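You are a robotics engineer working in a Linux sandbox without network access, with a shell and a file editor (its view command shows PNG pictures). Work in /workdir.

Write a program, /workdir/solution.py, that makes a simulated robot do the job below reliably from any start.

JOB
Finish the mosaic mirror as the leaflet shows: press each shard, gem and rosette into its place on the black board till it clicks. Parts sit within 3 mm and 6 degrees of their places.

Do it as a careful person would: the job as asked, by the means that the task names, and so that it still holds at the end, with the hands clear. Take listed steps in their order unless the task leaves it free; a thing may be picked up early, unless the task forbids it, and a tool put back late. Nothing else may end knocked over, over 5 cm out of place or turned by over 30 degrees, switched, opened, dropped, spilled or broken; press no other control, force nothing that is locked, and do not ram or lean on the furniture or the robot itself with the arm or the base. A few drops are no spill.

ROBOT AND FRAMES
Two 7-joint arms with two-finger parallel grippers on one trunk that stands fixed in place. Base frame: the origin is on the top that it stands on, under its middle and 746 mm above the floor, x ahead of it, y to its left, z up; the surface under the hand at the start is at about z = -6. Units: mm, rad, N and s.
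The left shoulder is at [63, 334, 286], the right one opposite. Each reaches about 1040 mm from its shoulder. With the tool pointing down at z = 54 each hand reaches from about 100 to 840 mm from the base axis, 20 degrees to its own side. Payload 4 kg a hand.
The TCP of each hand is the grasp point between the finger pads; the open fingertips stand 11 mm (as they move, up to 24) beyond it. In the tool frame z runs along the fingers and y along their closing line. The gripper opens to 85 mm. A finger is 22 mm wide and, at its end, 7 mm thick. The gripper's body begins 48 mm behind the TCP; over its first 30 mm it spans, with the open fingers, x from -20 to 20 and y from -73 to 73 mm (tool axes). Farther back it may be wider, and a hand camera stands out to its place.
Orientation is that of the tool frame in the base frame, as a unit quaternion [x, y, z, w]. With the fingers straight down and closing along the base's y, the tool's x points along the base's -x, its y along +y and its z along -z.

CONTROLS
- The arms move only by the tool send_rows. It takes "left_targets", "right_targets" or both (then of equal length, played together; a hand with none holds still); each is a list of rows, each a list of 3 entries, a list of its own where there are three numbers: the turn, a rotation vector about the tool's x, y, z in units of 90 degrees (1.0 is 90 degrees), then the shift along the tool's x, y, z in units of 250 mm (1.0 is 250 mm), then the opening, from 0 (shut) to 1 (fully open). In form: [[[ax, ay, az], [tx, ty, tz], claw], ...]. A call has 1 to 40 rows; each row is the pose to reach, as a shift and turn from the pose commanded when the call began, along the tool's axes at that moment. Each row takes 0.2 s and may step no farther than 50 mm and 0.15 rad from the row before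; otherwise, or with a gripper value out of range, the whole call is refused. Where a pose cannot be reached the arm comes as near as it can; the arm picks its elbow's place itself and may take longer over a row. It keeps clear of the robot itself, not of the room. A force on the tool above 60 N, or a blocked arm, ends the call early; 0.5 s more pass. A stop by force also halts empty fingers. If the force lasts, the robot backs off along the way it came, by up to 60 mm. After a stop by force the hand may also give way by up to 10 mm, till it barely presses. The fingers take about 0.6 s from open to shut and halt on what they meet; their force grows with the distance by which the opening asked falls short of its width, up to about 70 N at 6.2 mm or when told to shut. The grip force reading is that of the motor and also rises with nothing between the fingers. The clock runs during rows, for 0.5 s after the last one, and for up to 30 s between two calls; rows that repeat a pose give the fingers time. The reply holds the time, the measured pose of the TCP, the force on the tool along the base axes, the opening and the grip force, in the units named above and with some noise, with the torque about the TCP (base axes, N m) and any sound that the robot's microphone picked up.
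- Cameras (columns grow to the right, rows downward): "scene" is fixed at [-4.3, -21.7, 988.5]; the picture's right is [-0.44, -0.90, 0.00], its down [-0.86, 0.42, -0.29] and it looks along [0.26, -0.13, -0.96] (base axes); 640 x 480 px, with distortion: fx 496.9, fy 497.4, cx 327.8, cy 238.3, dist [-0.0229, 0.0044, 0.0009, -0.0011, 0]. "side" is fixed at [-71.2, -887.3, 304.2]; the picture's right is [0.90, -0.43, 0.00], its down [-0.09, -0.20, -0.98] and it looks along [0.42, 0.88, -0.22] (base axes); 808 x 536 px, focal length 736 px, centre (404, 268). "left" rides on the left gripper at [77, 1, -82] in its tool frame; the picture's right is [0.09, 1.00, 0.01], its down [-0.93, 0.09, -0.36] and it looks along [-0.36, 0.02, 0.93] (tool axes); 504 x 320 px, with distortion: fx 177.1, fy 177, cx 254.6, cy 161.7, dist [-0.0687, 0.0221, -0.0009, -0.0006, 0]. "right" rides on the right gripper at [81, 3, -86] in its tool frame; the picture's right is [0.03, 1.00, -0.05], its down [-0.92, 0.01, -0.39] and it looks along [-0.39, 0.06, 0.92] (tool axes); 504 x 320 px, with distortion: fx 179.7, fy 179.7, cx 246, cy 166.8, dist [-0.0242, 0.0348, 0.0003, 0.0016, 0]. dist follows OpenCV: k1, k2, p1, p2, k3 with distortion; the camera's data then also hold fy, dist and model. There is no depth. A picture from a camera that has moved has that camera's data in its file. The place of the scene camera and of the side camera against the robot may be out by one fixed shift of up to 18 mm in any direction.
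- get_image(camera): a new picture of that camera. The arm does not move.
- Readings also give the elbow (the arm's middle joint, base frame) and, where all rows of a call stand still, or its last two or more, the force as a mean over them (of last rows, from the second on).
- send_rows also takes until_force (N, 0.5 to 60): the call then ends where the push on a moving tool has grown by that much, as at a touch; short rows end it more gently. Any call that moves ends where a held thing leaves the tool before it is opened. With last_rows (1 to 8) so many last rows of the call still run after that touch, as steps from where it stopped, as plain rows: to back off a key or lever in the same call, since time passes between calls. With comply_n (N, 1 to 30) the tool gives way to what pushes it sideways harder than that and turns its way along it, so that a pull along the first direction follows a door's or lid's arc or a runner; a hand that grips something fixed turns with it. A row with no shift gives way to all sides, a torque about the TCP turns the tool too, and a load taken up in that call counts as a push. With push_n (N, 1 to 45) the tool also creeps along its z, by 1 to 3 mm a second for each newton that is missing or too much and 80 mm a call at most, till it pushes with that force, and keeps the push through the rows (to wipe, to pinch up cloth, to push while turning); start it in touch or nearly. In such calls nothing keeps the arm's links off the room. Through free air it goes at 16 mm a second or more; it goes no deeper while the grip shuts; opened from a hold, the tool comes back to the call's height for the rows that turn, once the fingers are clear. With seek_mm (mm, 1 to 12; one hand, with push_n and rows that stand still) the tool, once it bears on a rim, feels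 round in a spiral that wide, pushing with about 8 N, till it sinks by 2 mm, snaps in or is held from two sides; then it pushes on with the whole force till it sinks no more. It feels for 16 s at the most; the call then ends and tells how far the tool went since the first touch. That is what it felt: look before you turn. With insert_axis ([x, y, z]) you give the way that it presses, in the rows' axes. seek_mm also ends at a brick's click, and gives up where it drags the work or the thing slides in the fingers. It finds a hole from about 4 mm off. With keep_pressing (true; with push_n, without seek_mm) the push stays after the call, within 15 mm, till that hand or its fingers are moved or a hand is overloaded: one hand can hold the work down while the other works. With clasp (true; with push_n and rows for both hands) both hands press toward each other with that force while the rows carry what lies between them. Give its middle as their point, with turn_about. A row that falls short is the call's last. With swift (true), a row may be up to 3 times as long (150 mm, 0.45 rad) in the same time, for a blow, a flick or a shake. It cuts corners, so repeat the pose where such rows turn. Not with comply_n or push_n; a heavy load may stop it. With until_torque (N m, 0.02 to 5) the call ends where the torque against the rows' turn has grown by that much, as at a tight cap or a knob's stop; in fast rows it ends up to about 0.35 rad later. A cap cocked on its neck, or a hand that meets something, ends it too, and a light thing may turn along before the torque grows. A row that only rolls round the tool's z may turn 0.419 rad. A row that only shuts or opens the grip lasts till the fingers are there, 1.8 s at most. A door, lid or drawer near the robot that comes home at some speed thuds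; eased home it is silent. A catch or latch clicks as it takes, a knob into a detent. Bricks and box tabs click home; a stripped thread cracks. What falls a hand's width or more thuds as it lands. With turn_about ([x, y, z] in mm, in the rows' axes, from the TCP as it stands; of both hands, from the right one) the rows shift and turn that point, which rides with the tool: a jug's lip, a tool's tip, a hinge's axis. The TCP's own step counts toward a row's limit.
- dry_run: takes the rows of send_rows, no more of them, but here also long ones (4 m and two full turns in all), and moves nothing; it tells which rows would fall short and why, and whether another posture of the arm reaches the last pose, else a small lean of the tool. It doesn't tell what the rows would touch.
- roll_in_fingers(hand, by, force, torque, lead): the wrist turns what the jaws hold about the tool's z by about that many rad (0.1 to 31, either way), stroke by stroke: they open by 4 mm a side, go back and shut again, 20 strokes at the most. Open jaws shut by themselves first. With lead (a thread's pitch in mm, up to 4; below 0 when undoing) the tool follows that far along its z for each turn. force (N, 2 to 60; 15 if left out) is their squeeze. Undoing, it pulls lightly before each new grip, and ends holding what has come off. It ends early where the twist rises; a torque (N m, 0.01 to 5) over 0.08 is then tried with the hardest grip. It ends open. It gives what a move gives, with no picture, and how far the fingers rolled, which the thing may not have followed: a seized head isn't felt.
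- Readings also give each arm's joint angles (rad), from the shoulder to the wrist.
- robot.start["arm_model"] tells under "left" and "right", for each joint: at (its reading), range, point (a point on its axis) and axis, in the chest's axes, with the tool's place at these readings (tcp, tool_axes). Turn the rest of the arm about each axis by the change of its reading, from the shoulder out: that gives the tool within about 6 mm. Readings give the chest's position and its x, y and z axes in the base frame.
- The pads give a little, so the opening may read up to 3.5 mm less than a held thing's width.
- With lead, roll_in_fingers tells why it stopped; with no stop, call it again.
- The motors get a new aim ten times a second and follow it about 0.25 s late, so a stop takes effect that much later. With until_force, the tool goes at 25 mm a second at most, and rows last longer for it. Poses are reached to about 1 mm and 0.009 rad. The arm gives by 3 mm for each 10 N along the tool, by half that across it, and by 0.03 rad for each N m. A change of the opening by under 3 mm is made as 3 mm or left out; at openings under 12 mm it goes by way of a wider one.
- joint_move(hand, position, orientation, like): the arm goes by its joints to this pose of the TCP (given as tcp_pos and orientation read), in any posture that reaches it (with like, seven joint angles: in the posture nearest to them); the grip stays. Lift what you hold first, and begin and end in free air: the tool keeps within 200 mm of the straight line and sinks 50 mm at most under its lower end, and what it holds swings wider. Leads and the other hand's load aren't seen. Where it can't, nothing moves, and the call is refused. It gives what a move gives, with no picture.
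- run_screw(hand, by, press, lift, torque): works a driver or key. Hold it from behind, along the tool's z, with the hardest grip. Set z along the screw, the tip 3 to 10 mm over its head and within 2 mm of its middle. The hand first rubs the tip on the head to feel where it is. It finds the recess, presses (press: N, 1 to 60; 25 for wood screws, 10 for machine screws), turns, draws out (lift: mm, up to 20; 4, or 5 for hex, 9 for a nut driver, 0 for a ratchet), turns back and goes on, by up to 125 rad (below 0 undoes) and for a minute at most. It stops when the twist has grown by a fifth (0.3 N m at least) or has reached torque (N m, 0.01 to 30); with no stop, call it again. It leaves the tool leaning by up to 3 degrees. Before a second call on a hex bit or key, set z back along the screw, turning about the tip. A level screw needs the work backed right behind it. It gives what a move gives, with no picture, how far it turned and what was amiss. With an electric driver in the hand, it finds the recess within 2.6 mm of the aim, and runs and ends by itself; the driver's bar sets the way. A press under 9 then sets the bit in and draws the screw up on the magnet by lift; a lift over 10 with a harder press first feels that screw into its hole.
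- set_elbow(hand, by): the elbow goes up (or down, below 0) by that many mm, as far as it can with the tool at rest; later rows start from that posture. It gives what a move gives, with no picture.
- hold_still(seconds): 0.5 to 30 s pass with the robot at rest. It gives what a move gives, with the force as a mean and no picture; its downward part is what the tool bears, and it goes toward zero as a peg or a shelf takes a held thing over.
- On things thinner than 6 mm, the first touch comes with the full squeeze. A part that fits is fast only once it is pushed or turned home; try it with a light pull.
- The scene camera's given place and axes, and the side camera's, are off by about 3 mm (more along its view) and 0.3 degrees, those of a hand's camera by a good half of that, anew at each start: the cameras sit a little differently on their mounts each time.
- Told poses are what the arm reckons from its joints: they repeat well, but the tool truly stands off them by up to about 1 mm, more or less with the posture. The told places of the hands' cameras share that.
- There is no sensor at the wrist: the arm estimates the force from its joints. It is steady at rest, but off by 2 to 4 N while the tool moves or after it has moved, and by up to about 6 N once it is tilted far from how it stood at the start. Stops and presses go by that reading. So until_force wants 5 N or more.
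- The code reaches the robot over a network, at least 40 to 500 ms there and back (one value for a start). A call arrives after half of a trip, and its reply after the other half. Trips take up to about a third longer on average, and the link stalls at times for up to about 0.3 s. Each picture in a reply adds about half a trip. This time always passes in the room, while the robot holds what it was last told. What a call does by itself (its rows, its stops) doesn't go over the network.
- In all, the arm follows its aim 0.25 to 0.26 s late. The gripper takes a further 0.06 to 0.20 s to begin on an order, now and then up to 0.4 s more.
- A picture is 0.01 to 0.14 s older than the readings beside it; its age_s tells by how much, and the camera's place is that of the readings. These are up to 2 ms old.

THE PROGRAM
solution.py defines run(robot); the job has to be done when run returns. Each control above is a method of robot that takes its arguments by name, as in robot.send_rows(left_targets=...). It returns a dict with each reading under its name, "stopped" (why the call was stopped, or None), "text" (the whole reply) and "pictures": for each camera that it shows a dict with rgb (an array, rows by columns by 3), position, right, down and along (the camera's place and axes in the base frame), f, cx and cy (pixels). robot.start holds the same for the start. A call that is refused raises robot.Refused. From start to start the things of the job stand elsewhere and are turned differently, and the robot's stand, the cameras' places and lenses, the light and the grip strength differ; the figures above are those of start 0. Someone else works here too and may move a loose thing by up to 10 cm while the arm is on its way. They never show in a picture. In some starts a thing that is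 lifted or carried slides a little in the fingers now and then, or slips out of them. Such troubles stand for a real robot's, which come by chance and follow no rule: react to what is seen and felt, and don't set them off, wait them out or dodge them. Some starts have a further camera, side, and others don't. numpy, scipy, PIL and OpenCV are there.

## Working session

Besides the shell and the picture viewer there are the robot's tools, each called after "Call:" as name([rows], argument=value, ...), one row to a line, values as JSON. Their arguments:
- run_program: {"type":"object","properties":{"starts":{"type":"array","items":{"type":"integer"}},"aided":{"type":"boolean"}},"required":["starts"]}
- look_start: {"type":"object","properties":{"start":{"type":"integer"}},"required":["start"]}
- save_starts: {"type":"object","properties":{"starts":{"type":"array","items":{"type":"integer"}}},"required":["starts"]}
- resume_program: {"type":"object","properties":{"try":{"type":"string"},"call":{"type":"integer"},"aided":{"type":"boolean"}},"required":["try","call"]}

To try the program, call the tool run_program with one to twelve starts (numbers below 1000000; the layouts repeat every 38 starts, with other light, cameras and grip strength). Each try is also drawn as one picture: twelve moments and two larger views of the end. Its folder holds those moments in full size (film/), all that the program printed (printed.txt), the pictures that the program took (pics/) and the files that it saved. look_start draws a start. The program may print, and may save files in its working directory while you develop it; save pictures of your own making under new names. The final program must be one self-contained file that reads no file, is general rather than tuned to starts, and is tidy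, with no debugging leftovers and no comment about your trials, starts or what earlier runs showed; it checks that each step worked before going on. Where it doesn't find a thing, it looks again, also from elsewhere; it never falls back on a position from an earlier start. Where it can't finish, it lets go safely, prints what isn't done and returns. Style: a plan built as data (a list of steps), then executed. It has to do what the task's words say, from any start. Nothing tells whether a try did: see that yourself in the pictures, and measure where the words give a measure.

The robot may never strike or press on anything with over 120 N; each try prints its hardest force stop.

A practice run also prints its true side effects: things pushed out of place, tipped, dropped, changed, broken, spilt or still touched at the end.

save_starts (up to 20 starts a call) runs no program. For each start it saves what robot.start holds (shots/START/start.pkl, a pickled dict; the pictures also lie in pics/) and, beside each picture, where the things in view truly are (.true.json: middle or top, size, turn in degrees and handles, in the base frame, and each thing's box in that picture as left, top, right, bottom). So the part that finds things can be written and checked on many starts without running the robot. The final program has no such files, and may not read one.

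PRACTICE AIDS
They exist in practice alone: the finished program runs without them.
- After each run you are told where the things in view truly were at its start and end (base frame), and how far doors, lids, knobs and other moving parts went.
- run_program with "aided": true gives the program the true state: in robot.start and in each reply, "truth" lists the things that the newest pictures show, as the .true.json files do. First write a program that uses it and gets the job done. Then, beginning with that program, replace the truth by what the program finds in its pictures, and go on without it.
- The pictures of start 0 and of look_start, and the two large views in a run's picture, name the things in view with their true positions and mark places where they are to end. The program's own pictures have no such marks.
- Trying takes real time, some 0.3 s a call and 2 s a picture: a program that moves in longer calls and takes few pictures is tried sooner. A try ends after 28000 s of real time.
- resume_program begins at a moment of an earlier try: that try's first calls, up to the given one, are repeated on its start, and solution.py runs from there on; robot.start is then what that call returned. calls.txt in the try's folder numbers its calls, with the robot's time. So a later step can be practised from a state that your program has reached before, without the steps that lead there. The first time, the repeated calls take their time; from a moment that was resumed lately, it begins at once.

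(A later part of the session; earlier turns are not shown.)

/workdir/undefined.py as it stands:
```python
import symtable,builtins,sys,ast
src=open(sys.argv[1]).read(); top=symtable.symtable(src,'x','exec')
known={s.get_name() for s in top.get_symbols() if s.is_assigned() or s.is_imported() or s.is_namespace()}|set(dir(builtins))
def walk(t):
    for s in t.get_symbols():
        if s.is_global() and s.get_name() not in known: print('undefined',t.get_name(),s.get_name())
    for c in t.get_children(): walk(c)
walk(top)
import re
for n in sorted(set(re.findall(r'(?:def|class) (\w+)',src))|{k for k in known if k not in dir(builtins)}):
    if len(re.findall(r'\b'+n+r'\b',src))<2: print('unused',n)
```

View /workdir/v/o.png

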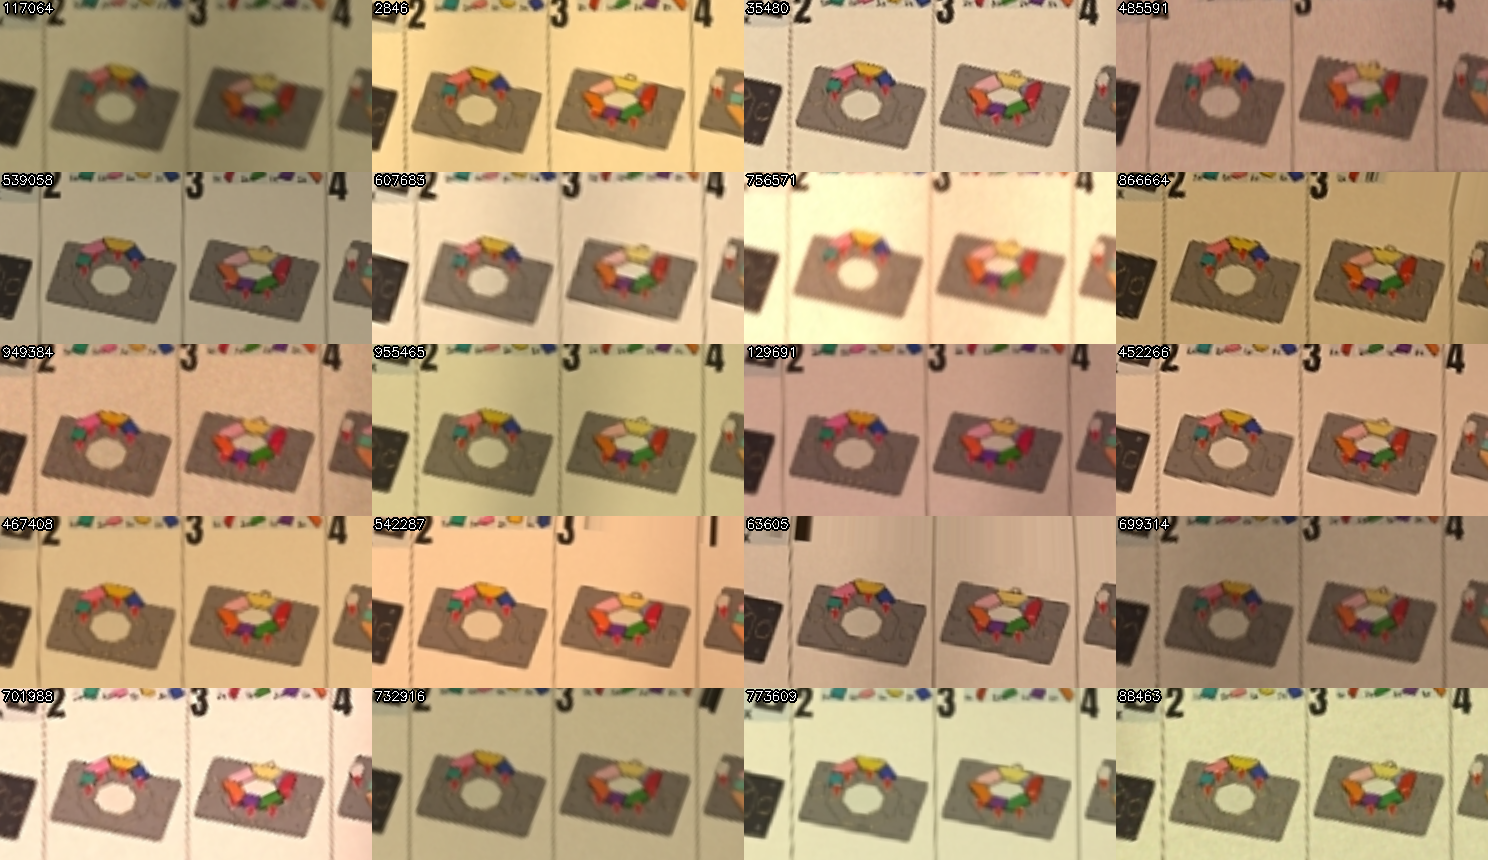

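```bash
cd /workdir && ls && cat build.sh && wc -l src/*.py && sh build.sh && python undefined.py lib.py
```

```text
ba.py
benches.pkl
brief.py
build.sh
cam.py
cands.pkl
dbg.py
ed1.py
ed2.py
ed3.py
ed4.py
ed5.py
exp.py
exp2.py
exp_drop.py
exp_flip.py
exp_push.py
feats.pkl
fix.pkl
geo.py
geo2.py
geo3.py
hooks.py
insp.py
leaf.py
lib.py
mkev.py
o1.txt
o2.txt
odd.py
pics
rep.py
replay.py
ros.py
roses.pkl
roses2.pkl
runs
segs.pkl
shots
show.py
solution.py
src
src_v6
start0
stops.py
strays.pkl
t1.py
t10.py
t11.py
t12.py
t13.py
t14.py
t15.py
t16.py
t17.py
t18.py
t19.py
t2.py
t20.py
t21.py
t22.py
t23.py
t24.py
t25.py
t26.py
t27.py
t28.py
t29.py
t3.py
t30.py
t31.py
t32.py
t33.py
t34.py
t35.py
t36.py
t37.py
t38.py
t39.py
t4.py
t40.py
t41.py
t42.py
t43.py
t44.py
t45.py
t46.py
t47.py
t48.py
t49.py
t5.py
t50.py
t51.py
t52.py
t53.py
t54.py
t55.py
t56.py
t57.py
t58.py
t6.py
t7.py
t8.py
t9.py
tail_dbg.py
tr.py
undefined.py
v
v3.pkl
cd /workdir; cat src/[a-z]_*.py > lib.py
if [ "$1" = final ]; then grep -v '# DBG' lib.py > solution.py; else cat lib.py hooks.py tail_dbg.py > solution.py; fi
   289 src/a_kit.py
   166 src/b_view.py
   237 src/c_parts.py
   145 src/d_board.py
   266 src/e_room.py
   308 src/f_arm.py
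   312 src/g_plan.py
   370 src/h_job.py
  2093 total
```

```bash
cd /workdir && cat src/a_kit.py src/b_view.py
```

```text
"""Finishes the mosaic mirror: finds the board and the parts, then presses each part home in the leaflet's order.

Lengths are in mm and angles in rad. A pose is a 4 x 4 matrix. A solid is a convex body, given by its planes:
rows [nx, ny, nz, d] with n . x + d <= 0 inside.
"""
import heapq
import itertools
import re
from collections import Counter
from contextlib import suppress
from dataclasses import dataclass, field, replace

import cv2
import numpy as np
from scipy.optimize import linear_sum_assignment, linprog
from scipy.spatial.transform import Rotation

# ---------------------------------------------------------------- the kit, at its nominal size

# The board's frame lies on its face, in the middle of the mirror, with y toward the hanger.
SHARDS = {
    "yellow": [(-21.8, 55.9), (21.6, 55.9), (43.3, 86.7), (38.1, 91.9), (-38.1, 91.9), (-46.6, 83.3)],
    "blue": [(24.7, 54.4), (54.1, 24.9), (78.7, 51.2), (45.7, 84.2)],
    "red": [(55.9, 21.9), (55.9, -21.7), (84.6, -45.3), (91.9, -38.1), (91.9, 38.1), (81.1, 48.9)],
    "green": [(54.3, -24.8), (24.0, -55.1), (19.9, -91.9), (38.1, -91.9), (82.2, -47.7)],
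    "purple": [(20.5, -55.9), (-21.1, -55.9), (-28.4, -91.9), (16.5, -91.9)],
    "orange": [(-24.3, -54.8), (-55.0, -24.1), (-91.9, -23.8), (-91.9, -38.1), (-38.1, -91.9), (-31.8, -91.9)],
    "teal": [(-55.9, -20.7), (-55.9, 20.5), (-91.9, 15.7), (-91.9, -20.4)],
    "pink": [(-55.1, 24.0), (-24.8, 54.2), (-49.0, 80.9), (-91.9, 38.1), (-91.9, 19.1)],
}
GEM = [(-11.6, -17), (11.6, -17), (25.2, -8.7), (25.2, 8.7), (11.6, 17), (-11.6, 17), (-25.2, 8.7), (-25.2, -8.7)]
ROSETTE_PROFILE = [(11.8, 0.0), (12.7, 1.0), (12.7, 10.0), (11.0, 12.8), (6.5, 14.5)]
ROSETTE_TILTS = (0.0, 0.77, np.pi / 2, np.pi)  # out of a hole: on its pin, on pin and rim, on its side, on its face
PETALS, PIN_RADIUS, PIN_LENGTH = 12, 3.7, 8.4
PART_HEIGHT, BEVEL, CHAMFER = 16.0, 1.8, 2.0
BOARD_SIZE = (306.0, 208.0, 14.0)
TRAY_SIZE = (292.0, 233.3, 12.4)
MIRROR_APOTHEM, MIRROR_HEIGHT = 55.2, 4.9
RING_APOTHEM, RIM_HEIGHT, RIM_GAP = 93.6, 3.5, 1.7
GEM_X, HOLE_X, HOLE_Y, HOLE_RADIUS = 126.0, 126.0, 77.0, 4.4
HUES = {"red": 0, "orange": 26, "yellow": 56, "green": 112, "teal": 180, "blue": 232, "purple": 270,
        "pink": 340, "rosette": 44}


# ---------------------------------------------------------------- geometry

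def pose_of(rotation, position):
    pose = np.eye(4)
    pose[:3, :3], pose[:3, 3] = rotation, position
    return pose


def shift(x=0.0, y=0.0, z=0.0):
    return pose_of(np.eye(3), (x, y, z))


def turn(x=0.0, y=0.0, z=0.0):
    """The pose that turns by this rotation vector."""
    return pose_of(cv2.Rodrigues(np.array([x, y, z], float))[0], 0.0)


def twist(motion):
    """The pose for a shift and a rotation vector."""
    return shift(*motion[:3]) @ turn(*motion[3:])


def untwist(pose):
    return np.concatenate([pose[:3, 3], Rotation.from_matrix(pose[:3, :3]).as_rotvec()])


def inverse(pose):
    return pose_of(pose[:3, :3].T, -pose[:3, :3].T @ pose[:3, 3])


def moved(pose, points):
    return np.asarray(points, float) @ pose[:3, :3].T + pose[:3, 3]


def yaw_of(pose):
    return np.arctan2(pose[1, 0], pose[0, 0])


def tilt_of(pose):
    return np.arccos(np.clip(pose[2, 2], -1, 1))


def level_axes(pose):
    """The frame that has this pose's y axis, and whose z axis points up as far as it can."""
    x = unit(np.cross(pose[:3, 1], (0, 0, 1)))
    return pose_of(np.column_stack([x, pose[:3, 1], np.cross(x, pose[:3, 1])]), pose[:3, 3])


def wrapped(angle):
    return (angle + np.pi) % (2 * np.pi) - np.pi


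def length(vectors):
    return np.sqrt(np.sum(np.square(vectors), axis=-1))


def unit(vectors):
    return vectors / np.maximum(length(vectors), 1e-9)[..., None]


def heading(angles):
    return np.stack([np.cos(angles), np.sin(angles)], -1)


def at_height(points, z):
    points = np.asarray(points, float)
    return np.concatenate([points, np.full(points.shape[:-1] + (1,), z)], -1)


def polygon(apothem, corners):
    return heading((np.arange(corners) + 0.5) * 2 * np.pi / corners) * apothem / np.cos(np.pi / corners)


def rectangle(size_x, size_y):
    return np.array([(-1, -1), (1, -1), (1, 1), (-1, 1)]) * (size_x / 2, size_y / 2)


def side_normals(outline):
    """The outward normals of a counter-clockwise outline."""
    return unit(np.roll(outline, -1, 0) - outline)[:, ::-1] * (1, -1)


def grown(outline, by):
    after = side_normals(outline)
    before = np.roll(after, 1, 0)
    return outline + by * (before + after) / (1 + np.sum(before * after, 1))[:, None]


def sides(outline):
    return list(zip(outline, np.roll(outline, -1, 0)))


def along_lines(lines, spacing, margin=0.0):
    """Points spread along line segments, and the segments' directions there."""
    points, directions = [], []
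    for a, b in lines:
        span = length(b - a)
        count = max(1, int(round((span - 2 * margin) / spacing)))
        steps = margin + (np.arange(count) + 0.5) / count * (span - 2 * margin)
        points.append(a + steps[:, None] * (b - a) / span)
        directions.append(np.tile((b - a) / span, (count, 1)))
    return np.concatenate(points), np.concatenate(directions)


def prism(outline, low, high):
    normals = side_normals(outline)
    walls = np.column_stack([normals, np.zeros(len(normals)), -np.sum(normals * outline, 1)])
    return np.vstack([walls, (0, 0, -1, low), (0, 0, 1, -high)])


def box(low, high):
    return np.vstack([np.column_stack([-np.eye(3), low]), np.column_stack([np.eye(3), np.negative(high)])])


def placed(solid, pose):
    return solid @ inverse(pose)


def gap_to(solid, points):
    """About how far points are from a solid; negative inside."""
    return np.max(points @ solid[:, :3].T + solid[:, 3], axis=-1)


def gap_to_any(solids, points, most=25.0):
    """How far each point is from the nearest of the solids, up to some distance."""
    flat = points.reshape(-1, 3).T
    gaps = np.full(flat.shape[1], most)
    low, high = flat.min(1), flat.max(1)
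    for solid in solids:
        if np.max(np.minimum(solid[:, :3] * low, solid[:, :3] * high).sum(1) + solid[:, 3]) < most:
            near = np.flatnonzero(solid[-1, :3] @ flat + solid[-1, 3] < most)
            gaps[near] = np.minimum(gaps[near], np.max(solid[:, :3] @ flat[:, near] + solid[:, 3:], axis=0))
    return gaps.reshape(points.shape[:-1])


def hidden_by(solids, eye, points, margin):
    """Which points have one of the solids, grown by the margin, between them and the eye."""
    hidden = np.zeros(points.shape[:-1], bool)
    for solid in solids:
        start = solid[:, :3] @ eye + solid[:, 3] - margin
        rate = (points - eye) @ solid[:, :3].T
        rate[rate == 0] = 1e-9
        crossing = -start / rate
        hidden |= np.where(rate < 0, crossing, 0).max(-1) < np.where(rate > 0, crossing, 1).min(-1)
    return hidden


class Shape:
    """A kind of part. Its frame lies on its underside; the fingers close along y."""

    def __init__(self, kind, scale):
        self.kind, self.scale = kind, scale
        if kind == "rosette":
            rings = [(polygon(radius, 32), z) for radius, z in ROSETTE_PROFILE]
            seats = [shift(x, y) for y in (HOLE_Y, -HOLE_Y) for x in (-HOLE_X, HOLE_X)]
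            folds = PETALS
        else:
            if kind == "gem":
                outline, folds = np.array(GEM), 2
                seats = [shift(x) @ turn(z=np.pi / 2) for x in (-GEM_X, GEM_X)]
            else:
                cell, folds = np.array(SHARDS[kind]), 1
                inner = cell[1] - cell[0]
                angle = round(np.arctan2(inner[1], inner[0]) / (np.pi / 4)) * np.pi / 4
                seats = [shift(*cell[:2].mean(0)) @ turn(z=angle) @ shift(y=18.0)]
                outline = moved(inverse(seats[0]), at_height(cell, 0))[:, :2]
            rings = [(grown(outline, -CHAMFER), 0.0), (outline, CHAMFER), (outline, PART_HEIGHT - BEVEL),
                     (grown(outline, -BEVEL), PART_HEIGHT)]
        self.seats = [pose_of(seat[:3, :3], seat[:3, 3] * scale) for seat in seats]
        self.symmetries = [turn(z=2 * np.pi * k / folds) for k in range(folds)]
        self.rings = np.array([at_height(ring, z) for ring, z in rings]) * scale
        self.vertices = self.rings.reshape(-1, 3)
        self.outline = self.rings[1, :, :2]
        self.width = np.ptp(self.outline[:, 1])
        self.wall, self.height = self.rings[2, 0, 2], self.rings[-1, 0, 2]
        moments = cv2.moments(self.outline.astype(np.float32))
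        self.middle = np.array([moments["m10"] / moments["m00"], moments["m01"] / moments["m00"], self.height / 2])
        self.radius = length(self.outline).max()
        self.solid = prism(self.outline, 0, self.height)
        self.pin = PIN_LENGTH * scale if kind == "rosette" else 0.0
        self.pin_vertices = np.vstack([at_height(polygon(PIN_RADIUS * scale, 12), z) for z in (0, -self.pin)])
        self.pin_solid = prism(polygon(PIN_RADIUS * scale, 12), -self.pin, 0)
        more = self.pin_vertices if self.pin else along_lines(sides(self.rings[0]) + sides(self.rings[-1]), 3.0)[0]
        self.skin = np.vstack([self.vertices, more])
        tilts = [turn(y=tilt) for tilt in (ROSETTE_TILTS if self.pin else (0, np.pi))]
        for (a, b), (x, y) in zip(sides(self.outline - self.middle[:2]), side_normals(self.outline)):
            if not self.pin and a @ b < min(a @ a, b @ b):
                tilts.append(turn(y=np.pi / 2) @ turn(z=-np.arctan2(y, x)))
        self.rests = [self.resting(tilt) for tilt in tilts]  # for a tile: face up, face down, then on its edges

    def resting(self, pose):
        """This pose, raised or lowered till the part just touches the level z = 0."""
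        return shift(z=-moved(pose, self.skin)[:, 2].min()) @ pose

    def rest_near(self, pose):
        return max(self.rests, key=lambda rest: rest[2, :3] @ pose[2, :3])

    def lookalikes(self, flip):
        """Turns of a tile about its middle, with this flip, after which it may have much the same outline."""
        turns = [turn(x=flip) @ turn(z=k * np.pi / 2) for k in range(0, 4 // len(self.symmetries), 1 + (self.radius > 36))]
        return [shift(*self.middle) @ one @ shift(*-self.middle) for one in turns[not flip:]]

    def alike(self, pose, other, distance, angle):
        """Whether two poses of this part are the same, within a distance and an angle."""
        off = inverse(pose) @ other
        likeness = max(np.trace((off @ symmetry)[:3, :3]) for symmetry in self.symmetries)
        return length(off[:3, 3]) < distance and likeness > 1 + 2 * np.cos(angle)

    def creases(self, eye):
        """The edges between two faces that both look at the eye, which is given in the part's frame."""
        if self.pin:
            return []
        foot, shoulder, top = self.rings[1:]
        outward = at_height(side_normals(self.outline), 0)
        wall = np.sum(outward * unit(eye - shoulder), 1) > 0.2
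        bevel = np.sum(unit(outward + (0, 0, 1)) * unit(eye - shoulder), 1) > 0.5
        upward = unit(eye - self.middle)[2]
        lines = []
        for i in range(len(foot)):
            j = (i + 1) % len(foot)
            options = [(wall[i] and wall[j], foot[j], shoulder[j]), (wall[i] and bevel[i], shoulder[i], shoulder[j]),
                       (bevel[i] and upward > 0.2, top[i], top[j]), (wall[i] and upward < -0.2, foot[i], foot[j])]
            lines += [(a, b) for seen, a, b in options if seen]
        return lines


# ---------------------------------------------------------------- the hand's shape

FULL_OPENING = 85.0


def tip_depth(opening):
    """How far the fingertips stand beyond the TCP: they swing on links."""
    return np.sqrt(57.15 ** 2 - (opening / 2 - 5.1) ** 2) - 32.6


def gripper_boxes(opening):
    """Four boxes for the fingertips, four for the links and two for the palm: (low, high) in the tool's frame."""
    half, tip = opening / 2, tip_depth(opening)
    one_side = [((-11, half, tip - 38), (11, half + 7.5, tip)),
                ((-8, half + 7, tip - 40), (8, half + 14, tip - 12)),
                ((-14, half, tip - 52), (14, half + 28, tip - 38)),
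                ((-20, 0.7 * half, -78), (20, half + 33, tip - 50))]
    fingers = [((x0, a, z0), (x1, b, z1)) for (x0, y0, z0), (x1, y1, z1) in one_side for a, b in ((y0, y1), (-y1, -y0))]
    return fingers + [((-20, -67, -110), (20, 67, -48)), ((-38, -43, -150), (38, 43, -70))]


# ---------------------------------------------------------------- pictures

@dataclass(eq=False)
class Camera:
    """What is learnt about a camera: the twist from its told pose to its true one, and how it shows grey."""
    leeway: tuple
    mount: np.ndarray = field(default_factory=lambda: np.zeros(6))
    grey: np.ndarray = field(default_factory=lambda: np.ones(3))


class View:
    """A picture with its camera's data. The blockers are solids that may stand in front of what is looked for."""

    def __init__(self, picture, camera, blockers=()):
        self.rgb = np.asarray(picture["rgb"], np.float32)
        u, _, v = np.linalg.svd(np.array([picture["right"], picture["down"], picture["along"]], float).T)
        self.told = pose_of(u @ v, picture["position"])
        self.camera, self.blockers = camera, list(blockers)
        self.focal = np.array([picture["f"], picture.get("fy", picture["f"])], float)
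        self.centre = np.array([picture["cx"], picture["cy"]], float) - 0.5
        self.dist = np.array(picture.get("dist", np.zeros(5)), float)
        self.size = np.array(self.rgb.shape[1::-1])
        self.widest = 1.2 * length(self.size / 2 / self.focal)

    @property
    def pose(self):
        return self.told @ twist(self.camera.mount)

    @property
    def eye(self):
        return self.pose[:3, 3]

    def project(self, points):
        local = moved(inverse(self.pose), points)
        flat = local[..., :2] / np.maximum(local[..., 2:], 1.0)
        x, y = flat[..., 0], flat[..., 1]
        r2 = np.minimum(x * x + y * y, self.widest ** 2)
        k1, k2, p1, p2, k3 = self.dist
        gain = 1 + r2 * (k1 + r2 * (k2 + r2 * k3)) + np.clip(2 * (p1 * y + p2 * x), -0.1, 0.1)
        return np.stack([x * gain + p2 * r2, y * gain + p1 * r2], -1) * self.focal + self.centre

    def on_level(self, pixels, z):
        """Where the pixels' rays meet the height z."""
        flat = (np.asarray(pixels, float).reshape(-1, 1, 2) - self.centre) / self.focal
        rays = at_height(cv2.undistortPoints(flat, np.eye(3), self.dist)[:, 0], 1) @ self.pose[:3, :3].T
        return self.eye + rays * (z - self.eye[2]) / np.minimum(rays[:, 2:], -1e-3)

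    def gradients(self, points):
        """How the points' pixels move with them: [point, world axis, picture axis]."""
        return (self.project(points[:, None] + 0.1 * np.eye(3)) - self.project(points)[:, None]) / 0.1

    def pixels_per_mm(self, point):
        return self.focal[0] / max(moved(inverse(self.pose), point)[2], 0.5 * length(point - self.eye))

    def sees(self, points, solids=(), margin=1.0, border=3):
        pixels = self.project(points)
        inside = np.all((pixels > border) & (pixels < self.size - 1 - border), -1)
        inside[inside] = ~hidden_by(self.blockers + list(solids), self.eye, points[inside], margin)
        return inside

    def colours(self, pixels):
        """The colours at a two-dimensional array of pixels."""
        return cv2.remap(self.rgb, pixels.astype(np.float32), None, cv2.INTER_LINEAR, borderMode=cv2.BORDER_REPLICATE)

    def profiles(self, points, directions, offsets):
        """The colours across lines, and the gradients that turn a shift in mm into pixels across them."""
        gradients = self.gradients(points)
        tangents = unit(np.einsum("nw,nwp->np", directions, gradients))
        normals = tangents[:, ::-1] * (1, -1)
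        pixels = self.project(points)[:, None] + offsets[:, None] * normals[:, None]
        colours = np.mean([self.colours(pixels + k * tangents[:, None]) for k in (-1, 0, 1)], 0)
        return colours, np.einsum("np,nwp->nw", normals, gradients)


@dataclass
class Marks:
    """Sightings of points of a model: each says that gradient . (the point in the world) = value, in pixels."""
    points: np.ndarray = field(default_factory=lambda: np.zeros((0, 3)))
    gradients: np.ndarray = field(default_factory=lambda: np.zeros((0, 3)))
    values: np.ndarray = field(default_factory=lambda: np.zeros(0))
    weights: np.ndarray = field(default_factory=lambda: np.zeros(0))

    @staticmethod
    def joined(many):
        many = [Marks(), *many]
        return Marks(*[np.concatenate([getattr(marks, name) for marks in many]) for name in vars(many[0])])

    def misses(self, pose):
        return np.sum(self.gradients * moved(pose, self.points), 1) - self.values

    def slopes(self, pose, frame):
        """How the misses grow as the model moves by a twist in this frame."""
        gradients = self.gradients @ frame[:3, :3]
        return np.hstack([gradients, np.cross(moved(inverse(frame) @ pose, self.points), gradients)])


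def chroma(rgb):
    """Colours without their brightness, as points of a plane in which the angle is the hue."""
    share = (rgb + 4) / np.sum(rgb + 4, -1, keepdims=True)
    return share @ np.array([[1, 0], [-0.5, 0.866], [-0.5, -0.866]], np.float32)


def contrast(step, mean):
    """How strong a change of colour is against the colour around it. Shadows count for less than hues."""
    mean = mean + 8
    bright = np.sum(step * unit(mean), -1)
    hue = np.maximum(np.sum(step * step, -1) - bright ** 2, 0)
    return np.sqrt(0.1 * bright ** 2 + hue) / length(mean)


def peak_offsets(strength, offsets, reach):
    """For each row, the place and the height of the best peak near the middle."""
    inner = strength[:, 1:-1]
    is_peak = (inner >= strength[:, :-2]) & (inner > strength[:, 2:])
    rating = is_peak * inner * np.exp(-0.5 * (offsets[1:-1] / reach) ** 2)
    rows, best = np.arange(len(inner)), rating.argmax(1)
    before, peak, after = (strength[rows, best + k] for k in range(3))
    fine = np.clip(0.5 * (after - before) / np.maximum(2 * peak - before - after, 1e-6), -1, 1)
    return offsets[best + 1] + fine * (offsets[1] - offsets[0]), peak * is_peak[rows, best]


class Plan2D:
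    """A level grid over the table, onto which pictures are laid. Rows run along x, columns along y."""

    def __init__(self, low, high, cell, frame=np.eye(4)):
        self.cell, self.frame = cell, frame
        self.points = np.stack(np.meshgrid(*[np.arange(a, b, cell) for a, b in zip(low, high)], indexing="ij"), -1)

    def picture(self, view, z):
        """The view's colours at this height, and where it has any."""
        points = moved(self.frame, at_height(self.points, z))
        seen = view.sees(points[::3, ::3], margin=4.0, border=6).repeat(3, 0).repeat(3, 1)
        return view.colours(view.project(points)), seen[:len(points), :points.shape[1]]

    def sums(self, values, offsets):
        """For each cell, the mean of the values at these offsets from it."""
        steps = np.round(offsets / self.cell).astype(int)
        pad = np.abs(steps).max()
        padded, (rows, columns) = np.pad(values, pad), values.shape
        total = np.zeros_like(values)
        for i, j in steps + pad:
            total += padded[i:i + rows, j:j + columns]
        return total / len(steps)

    def best_place(self, views, lines, measure, heights, yaws, low, high):
        """The score and the pose, between low and high, at which the views show these lines best.

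        The lines run along the axes. The measure rates a laid picture for lines across one axis.
        """
        points, directions = along_lines(np.array(lines, float), 8.0)
        across = [points[np.abs(directions[:, axis]) < 0.5] for axis in (0, 1)]
        allowed = np.all((self.points >= low) & (self.points <= high), -1)
        options = []
        for z in heights:
            pictures = [self.picture(view, z) for view in views]
            count = sum(seen for _, seen in pictures) + np.float32(0.3)
            maps = [sum(measure(colours, seen, axis) * seen for colours, seen in pictures if seen.any()) / count
                    for axis in (0, 1)]
            for yaw in yaws:
                total = allowed * sum(self.sums(values, some @ turn(z=-yaw)[:2, :2]) * len(some) / len(points)
                                      for values, some in zip(maps, across) if len(some))
                options.append((total.max(), *self.points.reshape(-1, 2)[total.argmax()], z, yaw))
        score, x, y, z, yaw = max(options)
        return score, self.frame @ shift(x, y, z) @ turn(z=yaw)
```

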